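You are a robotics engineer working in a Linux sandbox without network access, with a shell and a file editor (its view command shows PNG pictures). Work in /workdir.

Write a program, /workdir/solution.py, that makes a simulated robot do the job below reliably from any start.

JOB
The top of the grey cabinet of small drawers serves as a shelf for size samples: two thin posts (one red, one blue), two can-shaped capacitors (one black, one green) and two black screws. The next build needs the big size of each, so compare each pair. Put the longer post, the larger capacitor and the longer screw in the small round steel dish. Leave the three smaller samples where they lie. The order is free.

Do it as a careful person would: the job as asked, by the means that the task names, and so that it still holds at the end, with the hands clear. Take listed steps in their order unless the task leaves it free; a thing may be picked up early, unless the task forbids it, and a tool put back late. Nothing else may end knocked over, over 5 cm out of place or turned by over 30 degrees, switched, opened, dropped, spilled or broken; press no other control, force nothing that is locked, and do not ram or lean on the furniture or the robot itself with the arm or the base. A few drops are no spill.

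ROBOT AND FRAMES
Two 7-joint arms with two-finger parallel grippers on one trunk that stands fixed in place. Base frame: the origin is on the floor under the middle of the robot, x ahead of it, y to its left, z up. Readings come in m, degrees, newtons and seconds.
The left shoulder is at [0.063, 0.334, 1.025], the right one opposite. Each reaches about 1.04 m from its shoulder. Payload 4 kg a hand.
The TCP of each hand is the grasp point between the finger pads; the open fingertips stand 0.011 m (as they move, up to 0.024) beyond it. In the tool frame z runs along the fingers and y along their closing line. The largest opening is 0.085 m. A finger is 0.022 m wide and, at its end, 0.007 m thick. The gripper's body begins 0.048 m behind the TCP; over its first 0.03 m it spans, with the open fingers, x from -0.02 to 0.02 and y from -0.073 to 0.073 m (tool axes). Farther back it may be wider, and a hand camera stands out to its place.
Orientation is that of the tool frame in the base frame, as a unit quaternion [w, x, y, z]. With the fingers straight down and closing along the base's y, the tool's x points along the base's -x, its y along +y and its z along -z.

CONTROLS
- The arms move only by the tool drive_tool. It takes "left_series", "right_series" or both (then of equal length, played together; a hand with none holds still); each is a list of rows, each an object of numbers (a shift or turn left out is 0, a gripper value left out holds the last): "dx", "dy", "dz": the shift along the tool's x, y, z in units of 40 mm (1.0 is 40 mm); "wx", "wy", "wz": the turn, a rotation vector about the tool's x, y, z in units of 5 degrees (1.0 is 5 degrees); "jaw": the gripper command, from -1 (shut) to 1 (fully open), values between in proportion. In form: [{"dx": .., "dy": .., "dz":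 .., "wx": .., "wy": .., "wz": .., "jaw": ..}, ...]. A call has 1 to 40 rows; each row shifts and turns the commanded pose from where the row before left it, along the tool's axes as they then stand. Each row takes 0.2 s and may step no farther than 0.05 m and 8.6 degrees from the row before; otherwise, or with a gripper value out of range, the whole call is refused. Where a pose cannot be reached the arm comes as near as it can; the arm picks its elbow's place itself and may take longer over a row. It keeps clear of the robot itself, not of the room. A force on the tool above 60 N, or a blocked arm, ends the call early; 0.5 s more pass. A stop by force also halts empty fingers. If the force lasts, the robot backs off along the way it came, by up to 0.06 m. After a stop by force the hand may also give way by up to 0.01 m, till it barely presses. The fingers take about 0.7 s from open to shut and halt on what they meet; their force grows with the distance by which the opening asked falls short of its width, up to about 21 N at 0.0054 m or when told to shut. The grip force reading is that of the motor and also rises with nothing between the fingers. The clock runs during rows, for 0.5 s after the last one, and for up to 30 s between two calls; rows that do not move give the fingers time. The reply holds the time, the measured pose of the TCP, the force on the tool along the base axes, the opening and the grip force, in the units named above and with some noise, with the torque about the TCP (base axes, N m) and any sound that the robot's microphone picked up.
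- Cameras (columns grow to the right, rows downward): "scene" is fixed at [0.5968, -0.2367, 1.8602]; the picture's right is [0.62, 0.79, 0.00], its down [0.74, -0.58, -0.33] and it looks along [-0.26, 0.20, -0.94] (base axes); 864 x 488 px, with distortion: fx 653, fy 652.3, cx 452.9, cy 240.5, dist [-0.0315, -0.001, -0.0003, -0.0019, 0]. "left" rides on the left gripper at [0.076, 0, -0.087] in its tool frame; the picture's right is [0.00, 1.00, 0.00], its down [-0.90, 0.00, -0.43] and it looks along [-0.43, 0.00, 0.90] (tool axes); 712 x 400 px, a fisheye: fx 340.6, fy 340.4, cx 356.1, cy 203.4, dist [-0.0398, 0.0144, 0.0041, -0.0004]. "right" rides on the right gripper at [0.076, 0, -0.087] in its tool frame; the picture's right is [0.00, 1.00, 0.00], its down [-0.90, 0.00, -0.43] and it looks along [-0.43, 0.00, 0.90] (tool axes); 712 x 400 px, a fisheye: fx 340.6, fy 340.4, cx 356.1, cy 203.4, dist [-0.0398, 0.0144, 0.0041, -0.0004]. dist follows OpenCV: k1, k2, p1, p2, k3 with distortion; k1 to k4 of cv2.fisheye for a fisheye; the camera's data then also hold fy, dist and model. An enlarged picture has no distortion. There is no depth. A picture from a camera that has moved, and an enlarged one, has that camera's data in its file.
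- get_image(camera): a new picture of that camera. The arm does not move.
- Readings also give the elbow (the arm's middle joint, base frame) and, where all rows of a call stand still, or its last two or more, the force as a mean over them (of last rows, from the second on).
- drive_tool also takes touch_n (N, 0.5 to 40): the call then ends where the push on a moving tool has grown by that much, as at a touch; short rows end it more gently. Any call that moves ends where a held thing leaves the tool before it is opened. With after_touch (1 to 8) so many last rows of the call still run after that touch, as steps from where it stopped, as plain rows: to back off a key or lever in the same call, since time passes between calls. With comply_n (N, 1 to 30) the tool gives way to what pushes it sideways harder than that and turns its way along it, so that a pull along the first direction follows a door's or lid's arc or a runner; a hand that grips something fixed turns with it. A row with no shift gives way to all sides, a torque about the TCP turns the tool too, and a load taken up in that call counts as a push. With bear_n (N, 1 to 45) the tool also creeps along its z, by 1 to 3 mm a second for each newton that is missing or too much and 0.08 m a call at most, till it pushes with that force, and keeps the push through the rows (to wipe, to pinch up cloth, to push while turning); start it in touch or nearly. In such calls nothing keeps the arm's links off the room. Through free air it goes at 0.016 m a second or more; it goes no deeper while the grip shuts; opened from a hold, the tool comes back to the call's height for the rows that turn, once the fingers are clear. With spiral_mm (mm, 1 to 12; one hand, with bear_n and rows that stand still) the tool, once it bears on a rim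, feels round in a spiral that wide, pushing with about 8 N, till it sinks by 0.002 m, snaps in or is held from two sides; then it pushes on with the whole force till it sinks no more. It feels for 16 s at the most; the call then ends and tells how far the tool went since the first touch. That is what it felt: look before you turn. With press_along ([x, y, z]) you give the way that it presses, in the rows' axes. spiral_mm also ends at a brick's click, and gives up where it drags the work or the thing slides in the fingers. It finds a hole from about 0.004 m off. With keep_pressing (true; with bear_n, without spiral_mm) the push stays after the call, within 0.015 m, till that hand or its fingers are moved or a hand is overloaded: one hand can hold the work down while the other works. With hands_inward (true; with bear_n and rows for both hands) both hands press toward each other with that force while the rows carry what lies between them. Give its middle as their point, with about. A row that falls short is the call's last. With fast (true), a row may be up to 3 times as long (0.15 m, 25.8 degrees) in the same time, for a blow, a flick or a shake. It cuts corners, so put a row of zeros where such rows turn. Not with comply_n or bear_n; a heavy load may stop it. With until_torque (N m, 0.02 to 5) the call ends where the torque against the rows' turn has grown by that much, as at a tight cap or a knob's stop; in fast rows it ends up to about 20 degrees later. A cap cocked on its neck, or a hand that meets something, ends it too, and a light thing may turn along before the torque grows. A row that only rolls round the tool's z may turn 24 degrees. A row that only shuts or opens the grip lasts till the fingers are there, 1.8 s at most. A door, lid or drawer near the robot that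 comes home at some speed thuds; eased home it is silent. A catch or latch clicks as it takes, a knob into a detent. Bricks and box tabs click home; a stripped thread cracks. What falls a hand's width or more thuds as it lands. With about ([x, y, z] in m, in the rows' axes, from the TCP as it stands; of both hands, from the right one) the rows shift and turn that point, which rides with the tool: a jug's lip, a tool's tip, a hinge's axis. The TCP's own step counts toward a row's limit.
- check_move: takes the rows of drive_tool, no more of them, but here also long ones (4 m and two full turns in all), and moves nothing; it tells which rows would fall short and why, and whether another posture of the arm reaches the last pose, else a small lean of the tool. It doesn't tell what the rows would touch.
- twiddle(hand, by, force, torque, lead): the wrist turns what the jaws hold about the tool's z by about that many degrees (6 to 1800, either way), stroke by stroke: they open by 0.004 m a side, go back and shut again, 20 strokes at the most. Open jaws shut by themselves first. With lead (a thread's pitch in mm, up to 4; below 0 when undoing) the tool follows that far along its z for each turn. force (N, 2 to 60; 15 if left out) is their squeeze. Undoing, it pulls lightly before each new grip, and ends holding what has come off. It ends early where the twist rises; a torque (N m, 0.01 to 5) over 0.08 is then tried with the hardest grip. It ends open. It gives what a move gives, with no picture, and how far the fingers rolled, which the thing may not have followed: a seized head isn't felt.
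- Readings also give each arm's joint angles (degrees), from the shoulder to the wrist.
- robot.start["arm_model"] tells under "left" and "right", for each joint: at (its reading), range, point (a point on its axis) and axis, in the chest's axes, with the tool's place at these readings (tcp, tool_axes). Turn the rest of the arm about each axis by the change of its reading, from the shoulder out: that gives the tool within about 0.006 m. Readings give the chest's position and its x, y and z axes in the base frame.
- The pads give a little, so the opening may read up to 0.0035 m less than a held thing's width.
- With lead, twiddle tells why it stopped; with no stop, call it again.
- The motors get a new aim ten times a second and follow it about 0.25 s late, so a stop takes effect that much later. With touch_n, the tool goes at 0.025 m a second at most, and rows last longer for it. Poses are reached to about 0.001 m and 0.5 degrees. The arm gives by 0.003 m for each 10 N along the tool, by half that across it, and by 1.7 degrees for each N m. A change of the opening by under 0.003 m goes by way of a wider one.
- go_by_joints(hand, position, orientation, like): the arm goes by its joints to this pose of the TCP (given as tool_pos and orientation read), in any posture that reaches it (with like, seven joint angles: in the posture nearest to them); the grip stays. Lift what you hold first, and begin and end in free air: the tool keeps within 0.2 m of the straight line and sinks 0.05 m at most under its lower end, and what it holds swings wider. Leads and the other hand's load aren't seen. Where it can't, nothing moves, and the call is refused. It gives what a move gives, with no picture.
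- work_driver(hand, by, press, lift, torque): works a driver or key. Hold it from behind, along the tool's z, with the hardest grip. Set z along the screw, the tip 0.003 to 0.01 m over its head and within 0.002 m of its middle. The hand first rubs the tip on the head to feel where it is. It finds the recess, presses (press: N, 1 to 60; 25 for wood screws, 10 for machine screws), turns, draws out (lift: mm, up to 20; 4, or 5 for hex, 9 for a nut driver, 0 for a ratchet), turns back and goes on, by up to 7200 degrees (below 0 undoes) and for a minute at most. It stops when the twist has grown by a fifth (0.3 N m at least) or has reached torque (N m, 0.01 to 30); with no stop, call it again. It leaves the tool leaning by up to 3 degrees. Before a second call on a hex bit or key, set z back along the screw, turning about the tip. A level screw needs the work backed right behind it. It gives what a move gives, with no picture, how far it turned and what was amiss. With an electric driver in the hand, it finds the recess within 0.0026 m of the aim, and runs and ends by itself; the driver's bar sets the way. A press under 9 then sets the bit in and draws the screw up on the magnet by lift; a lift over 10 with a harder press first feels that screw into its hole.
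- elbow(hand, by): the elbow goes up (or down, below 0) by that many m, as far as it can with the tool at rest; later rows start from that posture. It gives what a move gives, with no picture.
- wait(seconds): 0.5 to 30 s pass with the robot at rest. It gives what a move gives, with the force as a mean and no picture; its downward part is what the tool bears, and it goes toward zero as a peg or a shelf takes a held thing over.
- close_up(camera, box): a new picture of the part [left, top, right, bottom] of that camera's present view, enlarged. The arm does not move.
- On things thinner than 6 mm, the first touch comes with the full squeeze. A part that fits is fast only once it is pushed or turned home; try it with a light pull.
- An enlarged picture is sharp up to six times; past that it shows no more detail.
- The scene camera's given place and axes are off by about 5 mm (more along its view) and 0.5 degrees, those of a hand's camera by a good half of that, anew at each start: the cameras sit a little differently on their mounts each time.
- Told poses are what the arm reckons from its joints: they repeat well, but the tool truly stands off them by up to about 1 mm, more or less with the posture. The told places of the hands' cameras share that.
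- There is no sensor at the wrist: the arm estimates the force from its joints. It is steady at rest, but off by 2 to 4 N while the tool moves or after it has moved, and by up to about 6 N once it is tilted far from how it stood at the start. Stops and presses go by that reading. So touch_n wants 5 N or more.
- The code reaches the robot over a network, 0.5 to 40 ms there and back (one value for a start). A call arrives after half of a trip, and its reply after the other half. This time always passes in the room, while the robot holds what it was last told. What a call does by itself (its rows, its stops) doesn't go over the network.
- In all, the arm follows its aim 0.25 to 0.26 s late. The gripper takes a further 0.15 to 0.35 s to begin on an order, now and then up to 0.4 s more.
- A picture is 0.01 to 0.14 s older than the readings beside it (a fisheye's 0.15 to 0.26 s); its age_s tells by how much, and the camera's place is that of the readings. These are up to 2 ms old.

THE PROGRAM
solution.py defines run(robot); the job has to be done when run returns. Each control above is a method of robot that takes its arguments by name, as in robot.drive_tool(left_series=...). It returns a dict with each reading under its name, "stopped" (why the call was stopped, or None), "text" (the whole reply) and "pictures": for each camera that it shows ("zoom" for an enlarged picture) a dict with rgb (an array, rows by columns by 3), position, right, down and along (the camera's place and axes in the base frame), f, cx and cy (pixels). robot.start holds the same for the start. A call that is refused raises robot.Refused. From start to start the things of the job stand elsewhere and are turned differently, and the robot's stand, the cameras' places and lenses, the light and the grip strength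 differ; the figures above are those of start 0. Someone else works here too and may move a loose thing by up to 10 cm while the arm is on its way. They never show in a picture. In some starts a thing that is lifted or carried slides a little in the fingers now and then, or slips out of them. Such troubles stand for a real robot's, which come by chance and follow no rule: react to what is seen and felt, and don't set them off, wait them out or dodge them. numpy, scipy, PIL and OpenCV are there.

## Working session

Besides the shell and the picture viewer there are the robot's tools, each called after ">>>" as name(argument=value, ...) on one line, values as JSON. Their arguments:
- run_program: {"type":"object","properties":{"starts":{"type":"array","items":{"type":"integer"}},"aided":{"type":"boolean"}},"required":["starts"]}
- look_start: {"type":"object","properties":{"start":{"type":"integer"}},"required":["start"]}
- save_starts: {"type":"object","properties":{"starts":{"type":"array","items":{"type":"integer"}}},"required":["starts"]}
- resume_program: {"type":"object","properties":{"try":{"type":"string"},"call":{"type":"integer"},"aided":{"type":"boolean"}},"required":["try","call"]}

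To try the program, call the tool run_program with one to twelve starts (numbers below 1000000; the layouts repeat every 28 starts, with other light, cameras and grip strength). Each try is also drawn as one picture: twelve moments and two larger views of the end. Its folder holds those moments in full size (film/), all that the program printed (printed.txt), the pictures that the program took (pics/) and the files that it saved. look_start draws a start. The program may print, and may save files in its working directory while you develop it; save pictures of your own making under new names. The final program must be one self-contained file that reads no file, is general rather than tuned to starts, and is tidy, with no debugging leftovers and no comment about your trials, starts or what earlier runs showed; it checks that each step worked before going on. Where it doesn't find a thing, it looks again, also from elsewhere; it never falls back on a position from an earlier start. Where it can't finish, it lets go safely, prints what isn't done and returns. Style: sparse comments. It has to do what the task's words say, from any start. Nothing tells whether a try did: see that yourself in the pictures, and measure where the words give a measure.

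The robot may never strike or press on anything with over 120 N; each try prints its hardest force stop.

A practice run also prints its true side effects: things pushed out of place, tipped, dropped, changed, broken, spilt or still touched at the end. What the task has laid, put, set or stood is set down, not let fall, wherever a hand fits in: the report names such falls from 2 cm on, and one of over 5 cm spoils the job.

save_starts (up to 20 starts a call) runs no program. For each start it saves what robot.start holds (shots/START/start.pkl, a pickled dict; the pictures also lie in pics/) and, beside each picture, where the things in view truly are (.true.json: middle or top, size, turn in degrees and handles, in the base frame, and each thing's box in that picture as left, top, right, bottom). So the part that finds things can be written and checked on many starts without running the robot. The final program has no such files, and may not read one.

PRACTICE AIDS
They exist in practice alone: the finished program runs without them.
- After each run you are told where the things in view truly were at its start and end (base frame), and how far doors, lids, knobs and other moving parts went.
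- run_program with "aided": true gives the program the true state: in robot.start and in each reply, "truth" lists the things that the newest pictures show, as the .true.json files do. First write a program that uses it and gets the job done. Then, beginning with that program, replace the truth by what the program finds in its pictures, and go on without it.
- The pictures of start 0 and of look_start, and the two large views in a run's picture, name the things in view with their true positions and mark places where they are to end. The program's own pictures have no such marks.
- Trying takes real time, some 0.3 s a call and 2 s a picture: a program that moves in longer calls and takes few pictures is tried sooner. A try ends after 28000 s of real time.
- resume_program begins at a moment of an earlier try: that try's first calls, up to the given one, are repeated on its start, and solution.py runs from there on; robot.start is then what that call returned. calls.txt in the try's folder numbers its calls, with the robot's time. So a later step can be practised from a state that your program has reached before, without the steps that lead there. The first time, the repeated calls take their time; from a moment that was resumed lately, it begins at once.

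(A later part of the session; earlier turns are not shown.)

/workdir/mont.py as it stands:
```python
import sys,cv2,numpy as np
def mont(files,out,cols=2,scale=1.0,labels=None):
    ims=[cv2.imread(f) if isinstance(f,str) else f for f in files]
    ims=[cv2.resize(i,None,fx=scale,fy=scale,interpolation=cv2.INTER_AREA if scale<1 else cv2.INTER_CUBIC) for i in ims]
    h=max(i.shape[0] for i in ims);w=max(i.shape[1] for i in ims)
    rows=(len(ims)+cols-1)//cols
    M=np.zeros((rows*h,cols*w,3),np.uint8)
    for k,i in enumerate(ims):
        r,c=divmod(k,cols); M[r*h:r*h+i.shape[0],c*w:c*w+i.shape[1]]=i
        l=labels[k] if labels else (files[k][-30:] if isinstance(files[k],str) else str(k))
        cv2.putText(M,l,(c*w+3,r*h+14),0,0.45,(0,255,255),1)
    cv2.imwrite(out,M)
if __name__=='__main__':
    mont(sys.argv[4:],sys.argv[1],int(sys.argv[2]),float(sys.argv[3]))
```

View /workdir/v/a.png

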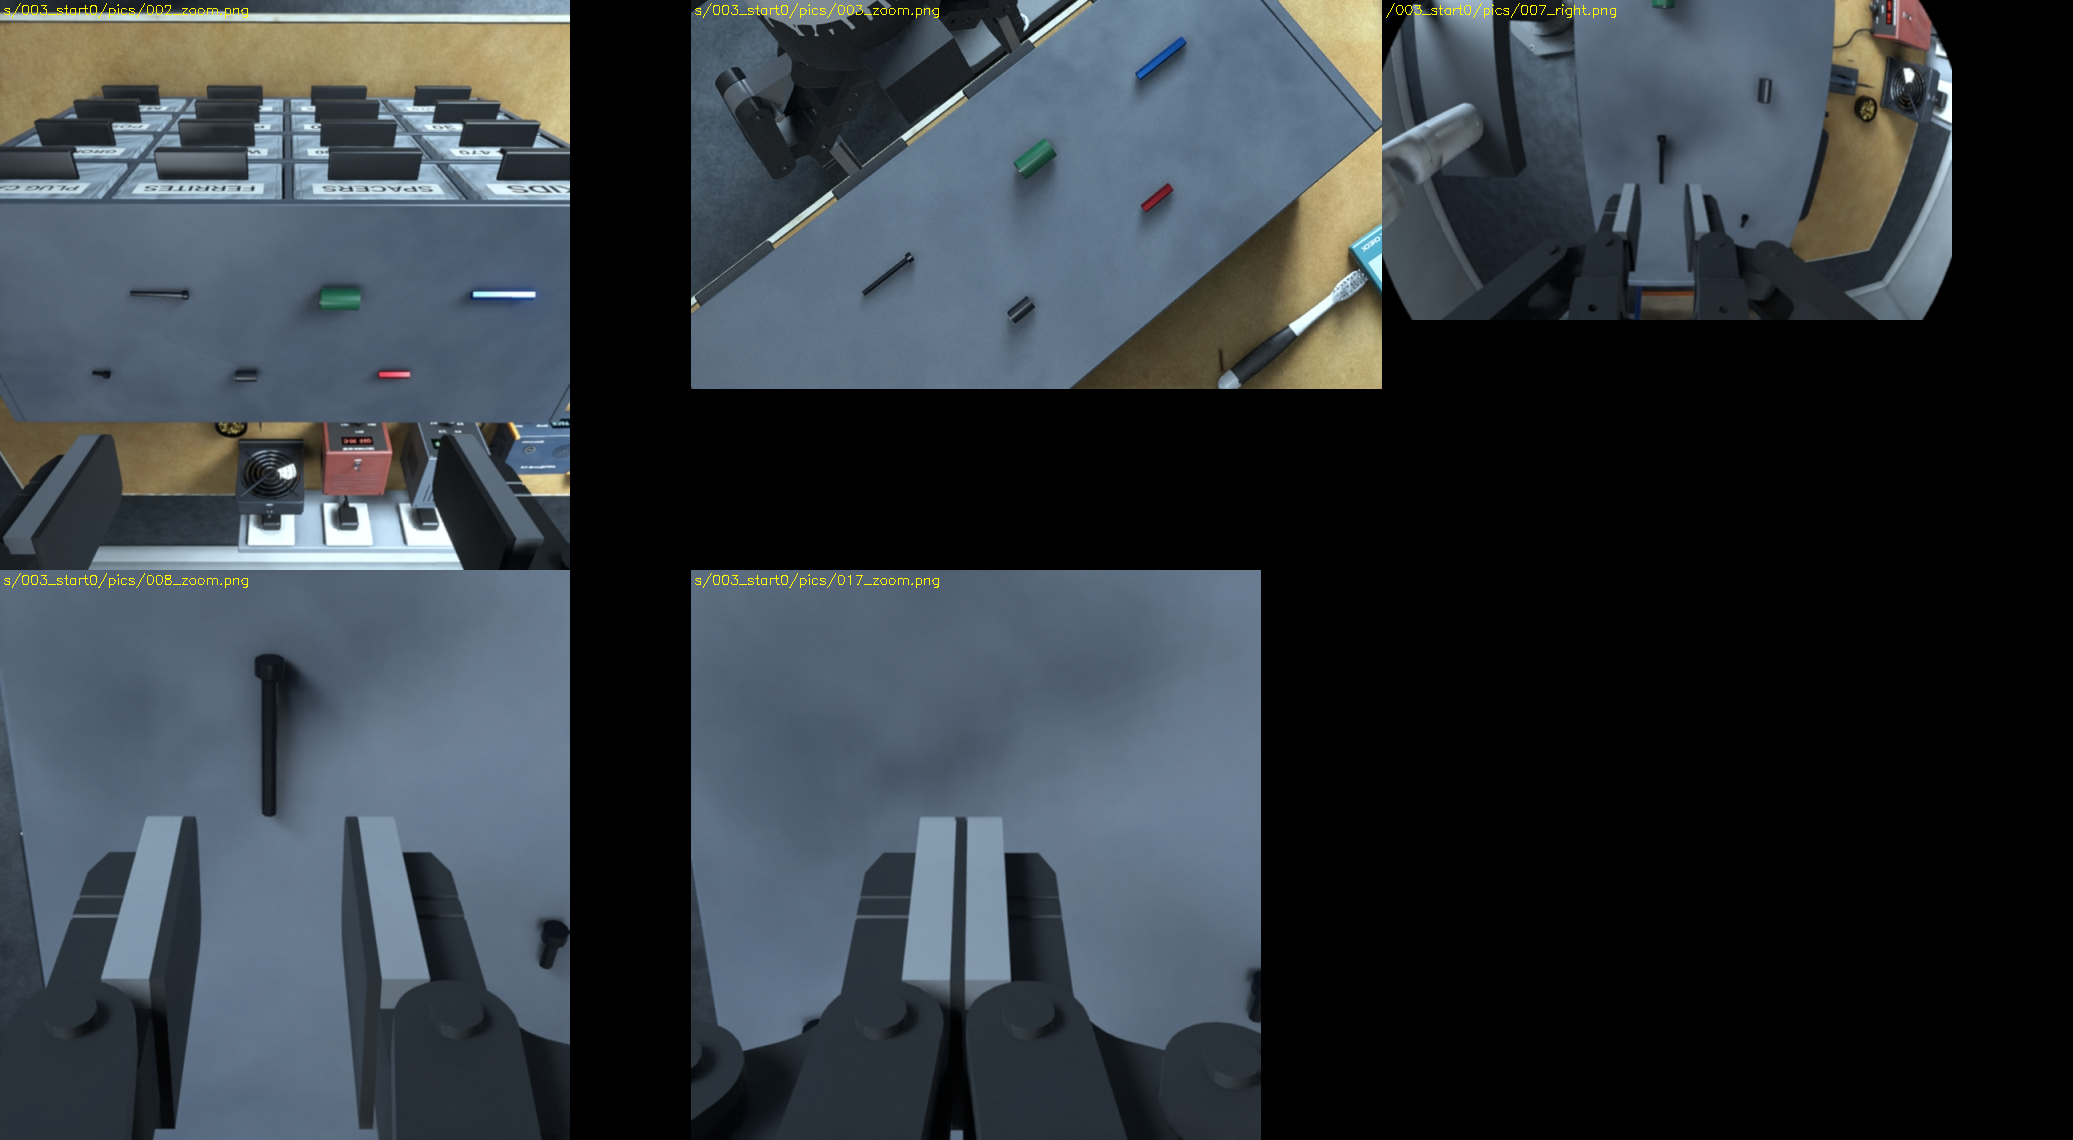

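```bash
cd /workdir; cat > motion.py <<'E'
import cv2
import numpy as np
from scipy.spatial.transform import Rotation

TIP = 0.0244
STROKE = 0.085
UP = np.array([0.0, 0.0, 1.0])


def heading(v):
    return np.degrees(np.arctan2(v[1], v[0]))


def unit(deg):
    return np.array([np.cos(np.radians(deg)), np.sin(np.radians(deg))])


def wrap(deg, span=360.0):
    return (deg + span / 2) % span - span / 2


def pose(xy, z, yaw, lean=(0.0, 0.0)):
    return np.array([xy[0], xy[1], z, yaw, lean[0], lean[1]], float)


def raised(p, dz):
    return p + [0, 0, dz, 0, 0, 0]


def tilt(lean):
    return Rotation.from_rotvec(np.radians([-lean[1], lean[0], 0.0])).as_matrix()


def axes(p):
    c, s = unit(p[3])
    return tilt(p[4:]) @ np.array([[c, s, 0], [s, -c, 0], [0, 0, -1.0]])


def project(pic, points):
    d = np.asarray(points, float) - pic['position']
    x, y, z = d @ pic['right'], d @ pic['down'], d @ pic['along']
    r = np.maximum(np.hypot(x, y), 1e-9)
    if pic.get('model') == 'fisheye':
        t = np.arctan2(r, z)
        k = pic['dist']
        g = t * (1 + k[0] * t**2 + k[1] * t**4 + k[2] * t**6 + k[3] * t**8) / r
        x, y = x * g, y * g
    else:
        z = np.maximum(z, 1e-4)
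        x, y = x / z, y / z
        if pic.get('model') == 'radial':
            k1, k2, p1, p2, k3 = pic['dist']
            q = np.minimum(x * x + y * y, 2.0)
            g = 1 + k1 * q + k2 * q**2 + k3 * q**3
            x, y = (x * g + 2 * p1 * x * y + p2 * (q + 2 * x * x),
                    y * g + p1 * (q + 2 * y * y) + 2 * p2 * x * y)
    return np.stack([pic['cx'] + pic['f'] * x, pic['cy'] + pic.get('fy', pic['f']) * y], -1)


class Arm:
    def __init__(self, robot, side):
        self.robot, self.side = robot, side
        start = robot.start
        model = start['arm_model'][side]
        joints = np.array(model['point'])
        self.shoulder = np.array(start['chest position']) + joints[1] @ np.array(start['chest axes'])
        self.upper = np.linalg.norm(joints[3] - joints[1])
        self.fore = np.linalg.norm(joints[5] - joints[3])
        self.hand = np.linalg.norm(model['tcp'] - joints[5]) + TIP
        self.read(start)
        self.lens = dict(start['pictures'][side])
        self.mount = {k: self.axes.T @ self.lens[k] for k in ('right', 'down', 'along')}
        self.mount['position'] = self.axes.T @ (self.lens['position'] - self.at[:3])

    def read(self, reply):
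        self.reply = reply
        w, x, y, z = reply[self.side + '_orientation']
        self.axes = Rotation.from_quat([x, y, z, w]).as_matrix()
        back = -self.axes[:, 2]
        tip = np.array(reply[self.side + '_tool_pos']) - TIP * back
        lean = unit(heading(back)) * np.degrees(np.arccos(np.clip(back[2], -1, 1)))
        self.at = pose(tip, tip[2], self.unwound(tip, heading(tilt(lean).T @ self.axes[:, 0])), lean)
        self.gap = reply[self.side + '_grip_width']

    def unwound(self, xy, yaw):
        ahead = heading(xy[:2] - self.shoulder[:2])
        return ahead + wrap(yaw - ahead)

    def reaches(self, p):
        z = axes(p)[:, 2]
        span = p[:3] - self.hand * z - self.shoulder
        d = np.linalg.norm(span)
        if not 0.3 < d < self.upper + self.fore - 0.012:
            return False
        along = (self.upper**2 - self.fore**2 + d * d) / (2 * d)
        side = UP - span * span[2] / d**2
        elbow = span / d * along + side / np.linalg.norm(side) * np.sqrt(self.upper**2 - along**2)
        return (span - elbow) @ z / self.fore > np.cos(np.radians(112))

    def camera(self):
        pic = dict(self.lens, **{k: self.axes @ v for k, v in self.mount.items()})
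        pic['position'] = pic['position'] + self.at[:3]
        return pic

    def move(self, *way, step=0.035, gap=None, **options):
        rows, here = [], self.at
        for goal in way:
            n = int(max(np.linalg.norm(goal[:3] - here[:3]) / step, np.linalg.norm(goal[3:] - here[3:]) / 7.0)) + 1
            for k in range(n):
                a, b = here + (goal - here) * k / n, here + (goal - here) * (k + 1) / n
                A, B = axes(a), axes(b)
                shift = A.T @ (b[:3] - a[:3] - TIP * (B[:, 2] - A[:, 2])) / 0.04
                turn = Rotation.from_matrix(A.T @ B).as_rotvec(degrees=True) / 5
                rows.append(dict(zip(('dx', 'dy', 'dz', 'wx', 'wy', 'wz'), map(float, (*shift, *turn)))))
            here = goal
        if gap is not None:
            rows = rows or [{}]
            rows[0]['jaw'] = float(np.clip(2 * gap / STROKE - 1, -1, 1))
        for k in range(0, len(rows), 40):
            self.read(self.robot.drive_tool(**{self.side + '_series': rows[k:k + 40]}, **options))
            r = self.reply
            print(self.side[0], 'want', np.round(here, 4).tolist(), 'err', np.round((self.at - here) * [1e3, 1e3, 1e3, 1, 1, 1], 1).tolist(), 'F', r[self.side + '_force'], 'w', self.gap, r[self.side + '_gripper_force'], 'J', r[self.side + '_joint angles'], 't', r['time_s'], r['stopped'] or '', [l for l in r['text'].split('\n') if 'sound' in l or 'heard' in l] or '')
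            if self.reply['stopped']:
                break
        return self.reply['stopped']
E
cat motion.py > solution.py; cat >> solution.py <<'E'

import pickle
def run(robot):
    T = {}
    data = []
    def learn(r):
        for t in r.get('truth', []): T[t['name']] = t
    learn(robot.start)
    L, R = Arm(robot, 'left'), Arm(robot, 'right')
    def zoom(arm, pts, tag):
        uv = project(arm.camera(), pts)
        box = [max(0, int(uv[:, 0].min())), max(0, int(uv[:, 1].min())), min(712, int(uv[:, 0].max())), min(400, int(uv[:, 1].max()))]
        r = robot.close_up(camera=arm.side, box=box); learn(r)
        p = r['pictures']['zoom']
        print('zoom', tag, box, p['f'], p['cx'], p['cy'], p['rgb'].shape)
        data.append(dict(tag=tag, pic=p, side=arm.side, at=arm.at.copy(), axes=arm.axes.copy(), gap=arm.gap, truth={k: dict(v) for k, v in T.items()}))
    def sq(c, z, a, b=None):
        b = b or a
        return np.array([[c[0] + i * a, c[1] + j * b, z] for i in (-1, 0, 1) for j in (-1, 0, 1)])
    pos = lambda n: np.array(T[n]['centre'])
    cab = pos('large capacitor')[:2] + [0.028, -0.029]
    parkL = pose((0.36, 0.30), 1.15, 90); parkR = pose((0.33, -0.42), 1.20, 0)
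    L.move(parkL, gap=0)
    zoom(L, L.at[:3] + np.array([[i, j, k] for i in (-.03, .03) for j in (-.03, .03) for k in (-0.01, 0.03)]), 'tips')
    R.move(pose(cab - [0.051, 0], 1.196, 0, (-12, 0)), gap=0)
    zoom(R, sq(cab, 1.05, 0.09, 0.21), 'survey')
    zoom(R, R.at[:3] + np.array([[i, j, k] for i in (-.03, .03) for j in (-.03, .03) for k in (-0.01, 0.03)]), 'tips')
    R.move(parkR)
    try:
      for name, lane, width in (('long standoff', -0.012, 0.005), ('long screw', 0.012, 0.003), ('large capacitor', 0, 0.012)):
        for attempt in range(3):
            s = pos(name); yaw = 90 + wrap(T[name]['yaw'] - 90, 180); zs = 1.05 if s[2] > 1 else 0.75
            if s[2] < 1: print('ON BENCH', name, s); break
            for lean in range(0, 45, 5):
                g = pose(s[:2] + unit(yaw) * 0.011 * np.cos(np.radians(lean)) * (lean > 0) * min(1, lean / 20) * 0.7, zs + 0.011 * np.sin(np.radians(lean)), yaw, unit(yaw) * lean)
                if L.reaches(g) and L.reaches(raised(g, 0.03)): break
            print('PICK', name, s, 'lean', lean)
            L.move(pose((s[0], cab[1] + 0.26), 1.11, 90, (0, 10)), raised(g, 0.03), gap=width + 0.02)
            zoom(L, sq(s, zs, 0.045), 'hover ' + name)
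            if np.linalg.norm(pos(name) - s) > 0.004: print('MOVED1'); continue
            L.move(raised(g, 0.008), step=0.012)
            L.move(raised(g, -0.005), step=0.002, touch_n=5)
            zoom(L, sq(s, zs, 0.035), 'down ' + name)
            if np.linalg.norm(pos(name) - s) > 0.004: print('MOVED2'); L.move(raised(g, 0.03)); continue
            L.move(raised(L.at, 0.0007))
            L.move(gap=0)
            L.move(raised(g, 0.03), step=0.008)
            zoom(L, sq(s, zs + 0.03, 0.035), 'held ' + name)
            print('held at', pos(name), T[name]['yaw'], L.at[:3])
            if pos(name)[2] < zs + 0.015: print('NOT HELD'); continue
            d = pos('steel parts dish')
            tl = (0, max(lean, 8)); off = g[:2] - s[:2]
            w1 = pose((cab[0], cab[1] + 0.30), zs + 0.035, 90, tl)
            w2 = pose((cab[0], cab[1] + 0.30), 0.87, 90, tl)
            if L.move(w1, w2, pose(d[:2] + off, 0.87, 90, tl), step=0.025):
                L.move(raised(L.at, 0.01)); zoom(L, sq(L.at, L.at[2] - 0.03, 0.1), 'lost ' + name); print('LOST', pos(name), L.at[:3]); L.move(pose(L.at, 1.11, 90, (0, 10))); continue
            zoom(L, sq(d, 0.76, 0.08), 'dishhigh ' + name)
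            d = pos('steel parts dish')
            L.move(pose(d[:2] + off + [lane, 0], 0.785, 90, tl), step=0.02)
            zoom(L, sq(d, 0.76, 0.06), 'dishlow ' + name)
            print('held at', pos(name), T[name]['yaw'], L.at[:3], 'dish', d, pos('steel parts dish'))
            d = pos('steel parts dish')
            L.move(pose(d[:2] + off + [lane, 0], 0.778, 90, tl), pose(d[:2] + off + [lane, 0], 0.772, 90, tl), step=0.02)
            L.move(pose(d[:2] + off + [lane, 0], 0.748 if lane else 0.762, 90, tl), step=0.003, touch_n=5)
            zoom(L, sq(d, 0.76, 0.06), 'dishin ' + name)
            L.move(raised(L.at, 0.001))
            L.move(gap=width + 0.005)
            L.move(pose(d[:2] + off + [lane, 0], 0.87, 90, tl), step=0.02)
            zoom(L, sq(d, 0.76, 0.06), 'after ' + name)
            print('after', pos(name), T[name]['yaw'], 'dish', pos('steel parts dish'))
            L.move(w2, raised(w1, 0.03))
            break
    finally:
        pickle.dump(data, open('data.pkl', 'wb'))
E
```

```text
(no output)
```

>>> run_program(starts=[0,12], aided=true)

```text
start 0: the program ran to its end; ended at 97 s after 69 calls; force stops 0; side effects: none; picture: runs/004_start0/film.png
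truly, at the start (base frame, m): long standoff middle [0.491, -0.078, 1.053], turned -90.0 degrees; steel parts dish middle [0.532, 0.2, 0.759], turned 26.0 degrees; large capacitor middle [0.492, -0.171, 1.056], turned -90.0 degrees; long screw middle [0.491, -0.274, 1.053], turned -90.0 degrees; ferrite ring middle [0.46, -0.234, 0.983], turned -84.0 degrees; small capacitor middle [0.551, -0.227, 1.054], turned -90.0 degrees; short standoff middle [0.551, -0.13, 1.053], turned -90.0 degrees; SPACERS drawer middle [0.514, -0.152, 0.999], slid to 0.0 (shut 0.0, open 0.125); FERRITES drawer middle [0.514, -0.249, 0.999], slid to 0.0 (shut 0.0, open 0.125); SKIDS drawer middle [0.514, -0.055, 0.999], slid to 0.0 (shut 0.0, open 0.125); short screw middle [0.551, -0.323, 1.053], turned -90.0 degrees; plug cover middle [0.46, -0.34, 0.985], turned -100.0 degrees; PLUG CAPS drawer middle [0.514, -0.346, 0.999], slid to 0.0 (shut 0.0, open 0.125); CAPS 1000 drawer middle [0.514, -0.152, 0.926], slid to 0.0 (shut 0.0, open 0.125); WASHERS drawer middle [0.514, -0.249, 0.926], slid to 0.0 (shut 0.0, open 0.125); CAPS 470 drawer middle [0.514, -0.055, 0.926], slid to 0.0 (shut 0.0, open 0.125)
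truly, at the end (base frame, m): long standoff middle [0.521, 0.2, 0.757], turned -90.0 degrees; steel parts dish middle [0.532, 0.2, 0.759], turned 26.0 degrees; large capacitor middle [0.532, 0.2, 0.76], turned -90.0 degrees; long screw middle [0.544, 0.201, 0.757], turned -93.0 degrees; SKIDS drawer middle [0.514, -0.055, 0.999], slid to 0.0 (shut 0.0, open 0.125); short standoff middle [0.551, -0.13, 1.053], turned -90.0 degrees; CAPS 470 drawer middle [0.514, -0.055, 0.926], slid to 0.0 (shut 0.0, open 0.125); plug cover middle [0.46, -0.34, 0.985], turned -100.0 degrees; SPACERS drawer middle [0.514, -0.152, 0.999], slid to 0.0 (shut 0.0, open 0.125); short screw middle [0.551, -0.323, 1.053], turned -90.0 degrees; PLUG CAPS drawer middle [0.514, -0.346, 0.999], slid to 0.0 (shut 0.0, open 0.125); M3 x 30 drawer middle [0.514, -0.055, 0.853], slid to 0.0 (shut 0.0, open 0.125); ferrite ring middle [0.46, -0.234, 0.983], turned -84.0 degrees; CAPS 1000 drawer middle [0.514, -0.152, 0.926], slid to 0.0 (shut 0.0, open 0.125); FERRITES drawer middle [0.514, -0.249, 0.999], slid to 0.0 (shut 0.0, open 0.125); small capacitor middle [0.551, -0.227, 1.054], turned -90.0 degrees
truly, parts that move: SPACERS drawer slides from 0 (shut) to 125 (open) mm: 0 at the start, 0 to 0 on the way, 0 at the end; FERRITES drawer slides from 0 (shut) to 125 (open) mm: 0 at the start, 0 to 0 on the way, 0 at the end; SKIDS drawer slides from 0 (shut) to 125 (open) mm: 0 at the start, 0 to 0 on the way, 0 at the end; PLUG CAPS drawer slides from 0 (shut) to 125 (open) mm: 0 at the start, 0 to 0 on the way, 0 at the end; CAPS 1000 drawer slides from 0 (shut) to 125 (open) mm: 0 at the start, 0 to 0 on the way, 0 at the end; WASHERS drawer slides from 0 (shut) to 125 (open) mm: 0 at the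 start, 0 to 0 on the way, 0 at the end; CAPS 470 drawer slides from 0 (shut) to 125 (open) mm: 0 at the start, 0 to 0 on the way, 0 at the end; GROMMETS drawer slides from 0 (shut) to 125 (open) mm: 0 at the start, 0 to 0 on the way, 0 at the end
 -0.1, 0.1, 0.0, -0.2, 0.2] F [0.0, 1.2, 1.1] w 0.0321 0.1 J [46.6, 42.2, 9.4, 40.9, -17.6, 87.5, -130.8] t 78.0  
l want [0.492, -0.165, 1.0518, 90.0, 0.0, 14.9537] err [0.0, 0.0, 0.0, 0.0, 0.0, 0.0] F [0.6, 1.2, 1.0] w 0.0119 20.9 J [46.6, 42.2, 9.4, 40.9, -17.6, 87.5, -130.8] t 79.3  
l want [0.492, -0.1654, 1.0828, 90.0, 0.0, 15.0] err [-0.4, -0.1, 0.8, 0.0, -0.0, -0.0] F [2.2, -0.3, 1.8] w 0.0119 21.0 J [46.1, 43.5, 9.5, 32.5, -17.9, 94.4, -132.6] t 80.7  
zoom held large capacitor [261, 191, 459, 303] 1146.5 341.0 197.6 (712, 712, 3)
held at [ 0.492 -0.171  1.088] -90.0 [ 0.4916     -0.16549612  1.08362631]
l want [0.532, 0.2056, 0.87, 90.0, 0.0, 15.0] err [-0.5, 0.7, 1.9, -0.0, 0.0, 0.1] F [0.8, -1.3, 1.5] w 0.0119 20.7 J [10.2, 31.7, 8.8, 95.3, -24.3, 55.0, -78.3] t 86.3  
zoom dishhigh large capacitor [225, 12, 493, 219] 741.6 347.1 592.9 (712, 712, 3)
l want [0.532, 0.2056, 0.785, 90.0, 0.0, 15.0] err [0.2, 0.4, -0.9, -0.0, 0.0, -0.0] F [0.8, 0.0, 0.9] w 0.0119 20.9 J [8.4, 40.0, 6.1, 100.0, -28.5, 42.8, -72.2] t 87.8  
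zoom dishlow large capacitor [202, 101, 515, 297] 686.0 349.3 366.8 (712, 712, 3)
held at [0.533 0.2   0.788] -90.0 [0.5322     0.20600388 0.78412631] dish [0.532 0.2   0.759] [0.532 0.2   0.759]
l want [0.532, 0.2056, 0.772, 90.0, 0.0, 15.0] err [0.2, 0.6, 0.5, -0.0, 0.0, -0.0] F [-0.2, -0.9, 0.9] w 0.0119 20.5 J [8.1, 41.3, 5.6, 100.3, -29.0, 41.3, -71.4] t 88.8  
l want [0.532, 0.2056, 0.762, 90.0, 0.0, 15.0] err [0.6, -0.5, 0.1, 0.0, -0.1, 0.0] F [1.5, 0.2, 1.1] w 0.0119 20.6 J [7.9, 42.4, 5.2, 100.6, -29.6, 39.8, -70.7] t 90.2  
zoom dishin large capacitor [176, 127, 539, 329] 560.8 352.4 304.6 (712, 712, 3)
l want [0.5326, 0.2051, 0.7631, 90.0, -0.0813, 15.034] err [-0.4, 0.3, -0.4, -0.0, 0.1, -0.1] F [0.0, 0.4, 1.2] w 0.0119 20.8 J [7.9, 42.3, 5.2, 100.6, -29.5, 40.0, -70.8] t 91.0  
l want [0.5322, 0.2054, 0.7627, 90.0, 0.0, 14.9537] err [-0.1, 0.0, 0.1, -0.0, 0.0, 0.0] F [0.2, 0.4, 1.2] w 0.0173 0.0 J [7.9, 42.3, 5.2, 100.6, -29.5, 40.0, -70.8] t 92.1  
l want [0.532, 0.2056, 0.87, 90.0, 0.0, 15.0] err [0.3, -0.3, 0.6, 0.0, -0.1, -0.1] F [2.0, -3.1, 0.2] w 0.0173 0.1 J [10.7, 31.9, 9.4, 95.3, -24.5, 54.9, -78.2] t 93.8  
zoom after large capacitor [257, 44, 457, 201] 1071.7 352.3 643.6 (712, 712, 3)
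after [0.532 0.2   0.76 ] -90.0 dish [0.532 0.2   0.759]
l want [0.52, 0.1, 1.115, 90.0, 0.0, 15.0] err [0.2, 0.1, -0.5, 0.0, 0.0, -0.2] F [-0.3, 1.2, 1.4] w 0.0173 0.1 J [24.3, 23.6, 12.1, 61.8, -19.2, 91.4, -104.4] t 96.6

start 12: the program ran to its end; ended at 80 s after 53 calls; force stops 0; side effects: none; picture: runs/004_start12/film.png
truly, at the start (base frame, m): long standoff middle [0.541, -0.078, 1.053], turned -90.0 degrees; steel parts dish middle [0.476, 0.229, 0.759], turned -117.0 degrees; large capacitor middle [0.542, -0.171, 1.056], turned -90.0 degrees; long screw middle [0.541, -0.274, 1.053], turned -90.0 degrees; ferrite ring middle [0.51, -0.234, 0.983], turned -84.0 degrees; landing skid middle [0.536, -0.037, 0.984], turned -86.0 degrees; SKIDS drawer middle [0.564, -0.054, 0.999], slid to 0.0 (shut 0.0, open 0.125); small capacitor middle [0.601, -0.227, 1.054], turned -90.0 degrees; plug cover middle [0.51, -0.34, 0.985], turned -100.0 degrees; FERRITES drawer middle [0.564, -0.248, 0.999], slid to 0.0 (shut 0.0, open 0.125); SPACERS drawer middle [0.564, -0.151, 0.999], slid to 0.0 (shut 0.0, open 0.125); short standoff middle [0.601, -0.13, 1.053], turned -90.0 degrees; plug cover middle [0.536, -0.338, 0.985], turned -80.0 degrees; short screw middle [0.601, -0.323, 1.053], turned -90.0 degrees; PLUG CAPS drawer middle [0.564, -0.345, 0.999], slid to 0.0 (shut 0.0, open 0.125); CAPS 470 drawer middle [0.564, -0.054, 0.926], slid to 0.0 (shut 0.0, open 0.125)
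truly, at the end (base frame, m): long standoff middle [0.542, 0.004, 0.753], turned 1.0 degrees; steel parts dish middle [0.476, 0.229, 0.759], turned -117.0 degrees; large capacitor middle [0.574, 0.153, 0.756], turned 86.0 degrees; long screw middle [0.488, 0.229, 0.757], turned -90.0 degrees; landing skid middle [0.536, -0.037, 0.984], turned -86.0 degrees; SKIDS drawer middle [0.564, -0.055, 0.999], slid to 0.0 (shut 0.0, open 0.125); landing skid middle [0.51, -0.046, 0.984], turned -91.0 degrees; short standoff middle [0.601, -0.13, 1.053], turned -90.0 degrees; CAPS 470 drawer middle [0.564, -0.055, 0.926], slid to 0.0 (shut 0.0, open 0.125); SPACERS drawer middle [0.564, -0.152, 0.999], slid to 0.0 (shut 0.0, open 0.125); plug cover middle [0.51, -0.34, 0.985], turned -100.0 degrees; PLUG CAPS drawer middle [0.564, -0.346, 0.999], slid to 0.0 (shut 0.0, open 0.125); M3 x 30 drawer middle [0.564, -0.055, 0.853], slid to 0.0 (shut 0.0, open 0.125); short screw middle [0.601, -0.323, 1.053], turned -90.0 degrees; CAPS 1000 drawer middle [0.564, -0.152, 0.926], slid to 0.0 (shut 0.0, open 0.125); ferrite ring middle [0.51, -0.234, 0.983], turned -84.0 degrees
truly, parts that move: SKIDS drawer slides from 0 (shut) to 125 (open) mm: 0 at the start, 0 to 0 on the way, 0 at the end; FERRITES drawer slides from 0 (shut) to 125 (open) mm: 0 at the start, 0 to 0 on the way, 0 at the end; SPACERS drawer slides from 0 (shut) to 125 (open) mm: 0 at the start, 0 to 0 on the way, 0 at the end; PLUG CAPS drawer slides from 0 (shut) to 125 (open) mm: 0 at the start, 0 to 0 on the way, 0 at the end; CAPS 470 drawer slides from 0 (shut) to 125 (open) mm: 0 at the start, 0 to 0 on the way, 0 at the end; WASHERS drawer slides from 0 (shut) to 125 (open) mm: 0 at the start, 0 to 0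 on the way, 0 at the end; CAPS 1000 drawer slides from 0 (shut) to 125 (open) mm: 0 at the start, 0 to 0 on the way, 0 at the end; GROMMETS drawer slides from 0 (shut) to 125 (open) mm: 0 at the start, 0 to 0 on the way, 0 at the end
008 0.0 J [9.3, 28.0, 9.3, 63.6, -39.4, 88.4, -90.3] t 62.0  
PICK large capacitor [ 0.542 -0.171  1.056] lean 20
l want [0.542, -0.1638, 1.0838, 90.0, 0.0, 20.0] err [-0.9, -0.1, 0.2, -0.1, 0.0, -0.1] F [-0.6, -0.4, -1.2] w 0.032 0.1 J [40.5, 47.8, 10.6, 25.5, -24.3, 94.9, -128.7] t 65.6  
zoom hover large capacitor [245, 123, 468, 259] 1020.2 354.5 396.4 (712, 712, 3)
l want [0.542, -0.1638, 1.0618, 90.0, 0.0, 20.0] err [-0.2, 1.0, 1.1, -0.2, -0.1, -0.0] F [0.2, 0.7, -0.5] w 0.032 0.1 J [41.0, 46.3, 10.5, 32.6, -23.9, 89.7, -126.6] t 66.6  
l want [0.542, -0.1638, 1.0488, 90.0, 0.0, 20.0] err [0.1, 0.5, 3.9, -0.2, -0.1, 0.1] F [0.0, -0.8, 0.4] w 0.032 0.1 J [41.2, 45.8, 10.5, 35.5, -23.9, 87.4, -125.8] t 69.1 stopped in row 8 (left hand): the force on the tool changed by as much as was asked; the commanded pose now lies on the row's line, as far along as the tool got 
zoom down large capacitor [254, 199, 454, 299] 1137.5 363.7 193.0 (712, 712, 3)
l want [0.5421, -0.1633, 1.0534, 89.8354, -0.0526, 20.124] err [0.1, -0.1, -0.1, -0.0, -0.1, -0.1] F [0.4, -0.7, -0.8] w 0.032 0.0 J [41.2, 45.8, 10.5, 35.3, -23.9, 87.4, -125.9] t 69.8  
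l want [0.5423, -0.1634, 1.0533, 89.8354, -0.1342, 20.0443] err [-0.1, 0.0, 0.4, 0.2, 0.4, 0.2] F [0.0, -1.3, -0.6] w 0.012 44.0 J [40.8, 46.1, 10.3, 34.8, -24.2, 87.9, -126.0] t 71.1  
l want [0.542, -0.1638, 1.0838, 90.0, 0.0, 20.0] err [-0.1, -0.3, -0.6, -0.1, -0.1, -0.0] F [-0.5, 0.1, -1.7] w 0.012 43.7 J [40.5, 47.6, 10.5, 26.0, -24.2, 94.4, -128.6] t 72.5  
zoom held large capacitor [254, 197, 455, 298] 1131.9 362.0 199.1 (712, 712, 3)
held at [ 0.541 -0.172  1.086] -91.0 [ 0.541928   -0.1640254   1.08316429]
l want [0.476, 0.2362, 0.87, 90.0, 0.0, 20.0] err [80.1, -113.7, 0.8, 0.2, -0.1, -0.2] F [1.4, -0.7, -1.0] w 0.0 36.0 J [15.4, 35.9, 7.6, 89.3, -29.5, 55.3, -82.5] t 77.5 stopped in row 23 (left hand): the held thing left the tool; the commanded pose is now the measured one ['heard: thud']
l want [0.5561, 0.1225, 0.8808, 90.2468, -0.1241, 19.7904] err [-0.2, -0.6, 0.2, 0.0, 0.0, 0.0] F [1.0, -1.0, -2.2] w 0.0 35.1 J [15.6, 35.1, 7.8, 88.5, -29.1, 56.8, -83.3] t 78.2  
zoom lost large capacitor [90, 0, 620, 304] 286.5 358.5 435.1 (712, 712, 3)
LOST [0.574 0.153 0.756] [0.55585179 0.12193867 0.88104117]
l want [0.5559, 0.1219, 1.11, 90.0, 0.0, 10.0] err [-1.1, -1.0, 0.1, 0.2, -0.1, -0.3] F [0.3, -0.2, -0.4] w 0.0 35.2 J [23.7, 29.4, 13.7, 52.2, -16.2, 96.7, -104.2] t 80.2  
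ON BENCH large capacitor [0.574 0.153 0.756]
```

```bash
cd /workdir; sed -e 's/ J \[[^]]*\]//; s/; the commanded pose.*got//; s/the force on the tool changed by as much as was asked/TOUCH/' runs/004_start12/printed.txt | head -62 | cut -c1-220; grep -n "MOVED\|PICK\|held at\|TOUCH\|after\|stopped" runs/004_start0/printed.txt | sed -e 's/ J \[[^]]*\]//' | cut -c1-160
```

```text
l want [0.36, 0.3, 1.15, 90.0, 0.0, 0.0] err [-0.6, -0.3, -2.3, 0.2, -0.2, 0.2] F [-0.2, -0.8, -0.4] w 0.0 35.4 t 8.4  
zoom tips [249, 173, 461, 358] 1012.4 359.9 142.8 (712, 712, 3)
r want [0.519, -0.2, 1.196, 0.0, -12.0, 0.0] err [0.4, 0.6, 0.1, -0.1, -0.0, 0.2] F [1.4, 1.1, -0.7] w 0.0 24.8 t 14.1  
zoom survey [132, 17, 578, 233] 390.6 358.5 484.6 (712, 712, 3)
zoom tips [253, 177, 456, 360] 1058.2 362.0 123.3 (712, 712, 3)
r want [0.33, -0.42, 1.2, 0.0, 0.0, 0.0] err [-0.4, -0.8, -0.8, 0.2, 0.1, -0.3] F [2.4, 0.8, -0.5] w 0.0 24.4 t 16.7  
PICK long standoff [ 0.541 -0.078  1.053] lean 10
l want [0.541, -0.0742, 1.0819, 90.0, 0.0, 10.0] err [-1.5, -0.0, -1.1, -0.3, 0.1, -0.5] F [0.9, -1.2, -0.4] w 0.0248 0.1 t 19.8  
zoom hover long standoff [250, 125, 466, 279] 1057.5 349.0 360.6 (712, 712, 3)
l want [0.541, -0.0742, 1.0599, 90.0, 0.0, 10.0] err [-0.4, -0.2, -0.0, 0.1, -0.2, 0.2] F [-0.3, -1.0, -0.1] w 0.0248 0.0 t 20.8  
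l want [0.541, -0.0742, 1.0469, 90.0, 0.0, 10.0] err [0.5, -0.4, 4.5, 0.1, -0.3, 0.3] F [-1.3, -1.6, 3.6] w 0.0252 0.2 t 22.7  
zoom down long standoff [253, 184, 453, 309] 1129.5 367.7 200.7 (712, 712, 3)
l want [0.5415, -0.0746, 1.0521, 90.0813, -0.2506, 10.3007] err [-0.1, -0.1, -0.7, 0.0, 0.1, -0.1] F [-0.3, -1.6, 2.7] w 0.0248 0.3 t 23.5  
l want [0.5414, -0.0746, 1.0514, 90.0813, -0.1695, 10.2201] err [0.9, 0.5, -0.0, 0.0, 0.2, -0.1] F [0.5, -0.4, 2.5] w 0.0052 41.3 t 24.8  
l want [0.541, -0.0742, 1.0819, 90.0, 0.0, 10.0] err [0.1, -0.4, -3.2, 0.2, 0.4, -0.0] F [-0.3, -0.9, -1.3] w 0.0052 41.4 t 26.1  
zoom held long standoff [253, 188, 456, 313] 1108.3 361.8 189.3 (712, 712, 3)
held at [ 0.54  -0.078  1.08 ] -90.0 [ 0.54113403 -0.07463096  1.0786702 ]
l want [0.476, 0.2328, 0.87, 90.0, 0.0, 10.0] err [75.9, -101.1, -0.3, 0.1, -0.4, -0.3] F [0.2, -0.7, -1.3] w 0.0 35.2 t 30.6 stopped in row 20 (left hand): the held thing left the tool; the commanded pose is now the mea
l want [0.5519, 0.1317, 0.8797, 90.0813, -0.4125, 9.6548] err [-1.0, -2.3, 0.8, -0.2, 0.2, 0.2] F [-1.3, -0.8, -1.1] w 0.0 34.9 t 31.4  
zoom lost long standoff [116, 0, 592, 330] 342.5 360.8 424.5 (712, 712, 3)
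LOST [0.542 0.004 0.753] [0.55090019 0.12943985 0.88055747]
l want [0.5509, 0.1294, 1.11, 90.0, 0.0, 10.0] err [-0.5, 0.1, -0.5, 0.1, -0.2, -0.1] F [-0.8, -1.2, -0.9] w 0.0 35.4 t 33.5  
ON BENCH long standoff [0.542 0.004 0.753]
PICK long screw [ 0.541 -0.274  1.053] lean 35
l want [0.541, -0.2677, 1.0863, 90.0, 0.0, 35.0] err [-0.8, -0.0, 1.0, -0.3, 0.1, 0.1] F [0.5, -0.6, -1.9] w 0.0228 0.1 t 36.6  
zoom hover long screw [235, 113, 478, 225] 923.3 354.6 457.8 (712, 712, 3)
l want [0.541, -0.2677, 1.0643, 90.0, 0.0, 35.0] err [0.0, -0.2, 0.8, 0.1, -0.0, 0.2] F [-1.0, -0.5, -1.7] w 0.0228 0.0 t 37.5  
l want [0.541, -0.2677, 1.0513, 90.0, 0.0, 35.0] err [0.5, 0.2, 4.8, 0.2, -0.2, 0.1] F [0.3, -1.2, 4.1] w 0.0228 0.1 t 39.5  
zoom down long screw [249, 205, 457, 271] 1108.3 367.3 237.1 (712, 712, 3)
l want [0.5415, -0.2675, 1.0568, 90.17, -0.2167, 35.0752] err [0.0, 0.0, -0.7, 0.0, 0.0, 0.0] F [0.2, -1.3, 4.0] w 0.0228 0.0 t 40.2  
l want [0.5415, -0.2675, 1.0561, 90.17, -0.2167, 35.0752] err [-0.5, -0.3, 0.1, -0.2, 0.2, 0.0] F [-0.8, -1.1, 3.0] w 0.0052 40.9 t 41.7  
l want [0.541, -0.2677, 1.0863, 90.0, 0.0, 35.0] err [0.4, 0.3, -5.6, 0.2, 0.0, -0.4] F [-0.3, -1.4, -3.2] w 0.0052 42.1 t 43.0  
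zoom held long screw [248, 218, 460, 282] 1079.0 363.4 200.4 (712, 712, 3)
held at [ 0.541 -0.273  1.077] -89.0 [ 0.5413876  -0.26736955  1.08072525]
l want [0.476, 0.2353, 0.87, 90.0, 0.0, 35.0] err [-0.1, -0.5, 0.3, -0.1, 0.2, -0.1] F [-0.5, -2.1, -2.1] w 0.0052 41.9 t 50.0  
zoom dishhigh long screw [192, 0, 519, 161] 574.1 357.4 613.5 (712, 712, 3)
l want [0.488, 0.2353, 0.785, 90.0, 0.0, 35.0] err [0.6, -0.4, -0.6, 0.2, -0.6, 0.3] F [0.7, -0.5, -1.8] w 0.0052 41.6 t 51.5  
zoom dishlow long screw [143, 109, 504, 255] 571.8 435.7 401.0 (712, 712, 3)
held at [0.489 0.229 0.781] -89.0 [0.48855102 0.23489846 0.78438911] dish [0.476 0.229 0.759] [0.476 0.229 0.759]
l want [0.488, 0.2353, 0.772, 90.0, 0.0, 35.0] err [-0.0, -0.6, 0.3, -0.1, 0.3, -0.0] F [-0.1, -1.4, -1.2] w 0.0052 41.3 t 52.5  
l want [0.488, 0.2353, 0.748, 90.0, 0.0, 35.0] err [0.0, -0.2, 11.8, -0.3, 0.4, 0.1] F [0.6, 0.1, -1.5] w 0.0052 41.9 t 54.5 stopped in row 8 (left hand): TOUCH 
zoom dishin long screw [121, 177, 526, 294] 493.9 431.4 296.2 (712, 712, 3)
l want [0.488, 0.2351, 0.7608, 89.7452, 0.4071, 35.0501] err [-0.1, -0.1, -0.1, -0.0, 0.0, 0.0] F [0.5, -1.1, -2.6] w 0.0052 41.6 t 55.3  
l want [0.4879, 0.235, 0.7607, 89.7452, 0.4071, 35.0501] err [0.1, 0.0, 0.0, -0.0, 0.0, 0.0] F [0.3, -1.3, -2.7] w 0.008 0.0 t 56.5  
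l want [0.488, 0.2353, 0.87, 90.0, 0.0, 35.0] err [-0.5, 0.1, -0.0, 0.1, -0.3, -0.2] F [0.5, -0.8, -3.2] w 0.008 0.0 t 58.3  
zoom after long screw [215, 0, 452, 146] 830.4 431.4 738.1 (712, 712, 3)
after [0.488 0.229 0.757] -90.0 dish [0.476 0.229 0.759]
l want [0.57, 0.1, 1.115, 90.0, 0.0, 35.0] err [0.9, 0.0, -0.6, 0.3, -0.0, -0.0] F [-0.6, -0.3, -0.4] w 0.008 0.0 t 62.0  
PICK large capacitor [ 0.542 -0.171  1.056] lean 20
l want [0.542, -0.1638, 1.0838, 90.0, 0.0, 20.0] err [-0.9, -0.1, 0.2, -0.1, 0.0, -0.1] F [-0.6, -0.4, -1.2] w 0.032 0.1 t 65.6  
zoom hover large capacitor [245, 123, 468, 259] 1020.2 354.5 396.4 (712, 712, 3)
l want [0.542, -0.1638, 1.0618, 90.0, 0.0, 20.0] err [-0.2, 1.0, 1.1, -0.2, -0.1, -0.0] F [0.2, 0.7, -0.5] w 0.032 0.1 t 66.6  
l want [0.542, -0.1638, 1.0488, 90.0, 0.0, 20.0] err [0.1, 0.5, 3.9, -0.2, -0.1, 0.1] F [0.0, -0.8, 0.4] w 0.032 0.1 t 69.1 stopped in row 8 (left hand): TOUCH 
zoom down large capacitor [254, 199, 454, 299] 1137.5 363.7 193.0 (712, 712, 3)
l want [0.5421, -0.1633, 1.0534, 89.8354, -0.0526, 20.124] err [0.1, -0.1, -0.1, -0.0, -0.1, -0.1] F [0.4, -0.7, -0.8] w 0.032 0.0 t 69.8  
l want [0.5423, -0.1634, 1.0533, 89.8354, -0.1342, 20.0443] err [-0.1, 0.0, 0.4, 0.2, 0.4, 0.2] F [0.0, -1.3, -0.6] w 0.012 44.0 t 71.1  
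l want [0.542, -0.1638, 1.0838, 90.0, 0.0, 20.0] err [-0.1, -0.3, -0.6, -0.1, -0.1, -0.0] F [-0.5, 0.1, -1.7] w 0.012 43.7 t 72.5  
zoom held large capacitor [254, 197, 455, 298] 1131.9 362.0 199.1 (712, 712, 3)
held at [ 0.541 -0.172  1.086] -91.0 [ 0.541928   -0.1640254   1.08316429]
l want [0.476, 0.2362, 0.87, 90.0, 0.0, 20.0] err [80.1, -113.7, 0.8, 0.2, -0.1, -0.2] F [1.4, -0.7, -1.0] w 0.0 36.0 t 77.5 stopped in row 23 (left hand): the held thing left the tool; the commanded pose is now the meas
l want [0.5561, 0.1225, 0.8808, 90.2468, -0.1241, 19.7904] err [-0.2, -0.6, 0.2, 0.0, 0.0, 0.0] F [1.0, -1.0, -2.2] w 0.0 35.1 t 78.2  
zoom lost large capacitor [90, 0, 620, 304] 286.5 358.5 435.1 (712, 712, 3)
7:PICK long standoff [ 0.491 -0.078  1.053] lean 0
11:l want [0.491, -0.078, 1.045, 90.0, 0.0, 0.0] err [-0.2, -0.2, 3.9, 0.3, -0.0, -0.0] F [-0.8, -0.7, 0.4] w 0.0248 0.1 t 23.0 stopped in row 7 (left hand): th
17:held at [ 0.491 -0.077  1.083] -90.0 [ 0.4909 -0.0774  1.0799]
22:held at [0.521 0.2   0.787] -90.0 [0.52002717 0.19949276 0.78423908] dish [0.532 0.2   0.759] [0.532 0.2   0.759]
24:l want [0.52, 0.2, 0.748, 90.0, 0.0, 8.0] err [-0.0, -0.3, 7.4, -0.2, 0.1, 0.0] F [1.0, 0.0, 0.7] w 0.0051 19.0 t 36.2 stopped in row 8 (left hand): the forc
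29:zoom after long standoff [280, 54, 472, 216] 1127.0 277.3 614.2 (712, 712, 3)
30:after [0.521 0.2   0.757] -90.0 dish [0.532 0.2   0.759]
32:PICK long screw [ 0.491 -0.274  1.053] lean 30
36:l want [0.491, -0.2673, 1.0505, 90.0, 0.0, 30.0] err [0.2, 0.3, 3.7, 0.2, -0.2, -0.0] F [1.3, -0.4, 1.4] w 0.0232 0.1 t 48.8 stopped in row 8 (left hand): th
42:held at [ 0.49  -0.274  1.083] -92.0 [ 0.49058452 -0.26749932  1.08516875]
47:held at [0.544 0.2   0.782] -92.0 [0.54457555 0.20642403 0.78519799] dish [0.532 0.2   0.759] [0.532 0.2   0.759]
49:l want [0.544, 0.2067, 0.748, 90.0, 0.0, 30.0] err [-0.0, 0.8, 11.8, -0.3, 0.3, -0.0] F [0.0, 1.0, 1.8] w 0.0051 19.3 t 63.4 stopped in row 7 (left hand): th
54:zoom after long screw [224, 6, 451, 161] 881.5 420.0 725.3 (712, 712, 3)
55:after [0.544 0.201 0.757] -93.0 dish [0.532 0.2   0.759]
57:PICK large capacitor [ 0.492 -0.171  1.056] lean 15
61:l want [0.492, -0.1654, 1.0478, 90.0, 0.0, 15.0] err [-0.2, 0.5, 3.2, -0.0, 0.2, -0.2] F [-0.1, 1.9, 1.8] w 0.0321 0.4 t 76.5 stopped in row 7 (left hand): t
67:held at [ 0.492 -0.171  1.088] -90.0 [ 0.4916     -0.16549612  1.08362631]
72:held at [0.533 0.2   0.788] -90.0 [0.5322     0.20600388 0.78412631] dish [0.532 0.2   0.759] [0.532 0.2   0.759]
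79:zoom after large capacitor [257, 44, 457, 201] 1071.7 352.3 643.6 (712, 712, 3)
80:after [0.532 0.2   0.76 ] -90.0 dish [0.532 0.2   0.759]
```

View /workdir/runs/004_start12/film.png

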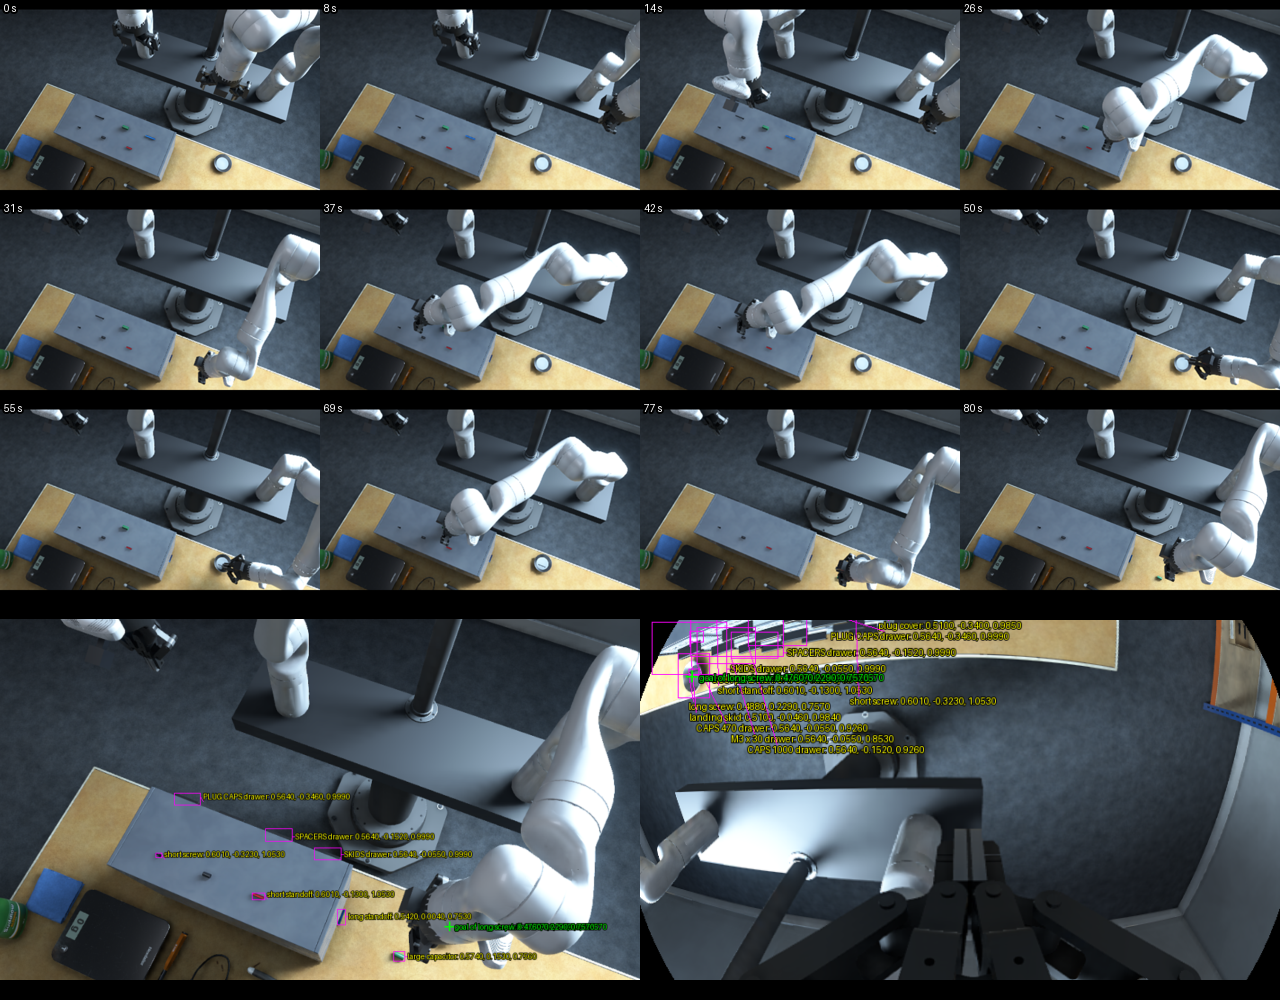

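```bash
cd /workdir; cat > showdata.py <<'E'
import pickle,sys,cv2
from mont import mont
D=pickle.load(open(sys.argv[1]+'/data.pkl','rb'))
keys=sys.argv[4:]
D=[d for d in D if not keys or any(k in d['tag'] for k in keys)]
mont([cv2.cvtColor(d['pic']['rgb'],cv2.COLOR_RGB2BGR) for d in D],'v/a.png',int(sys.argv[2]),float(sys.argv[3]),[d['tag'] for d in D])
E
python3 showdata.py runs/004_start0 6 0.44
```

```text
(no output)
```

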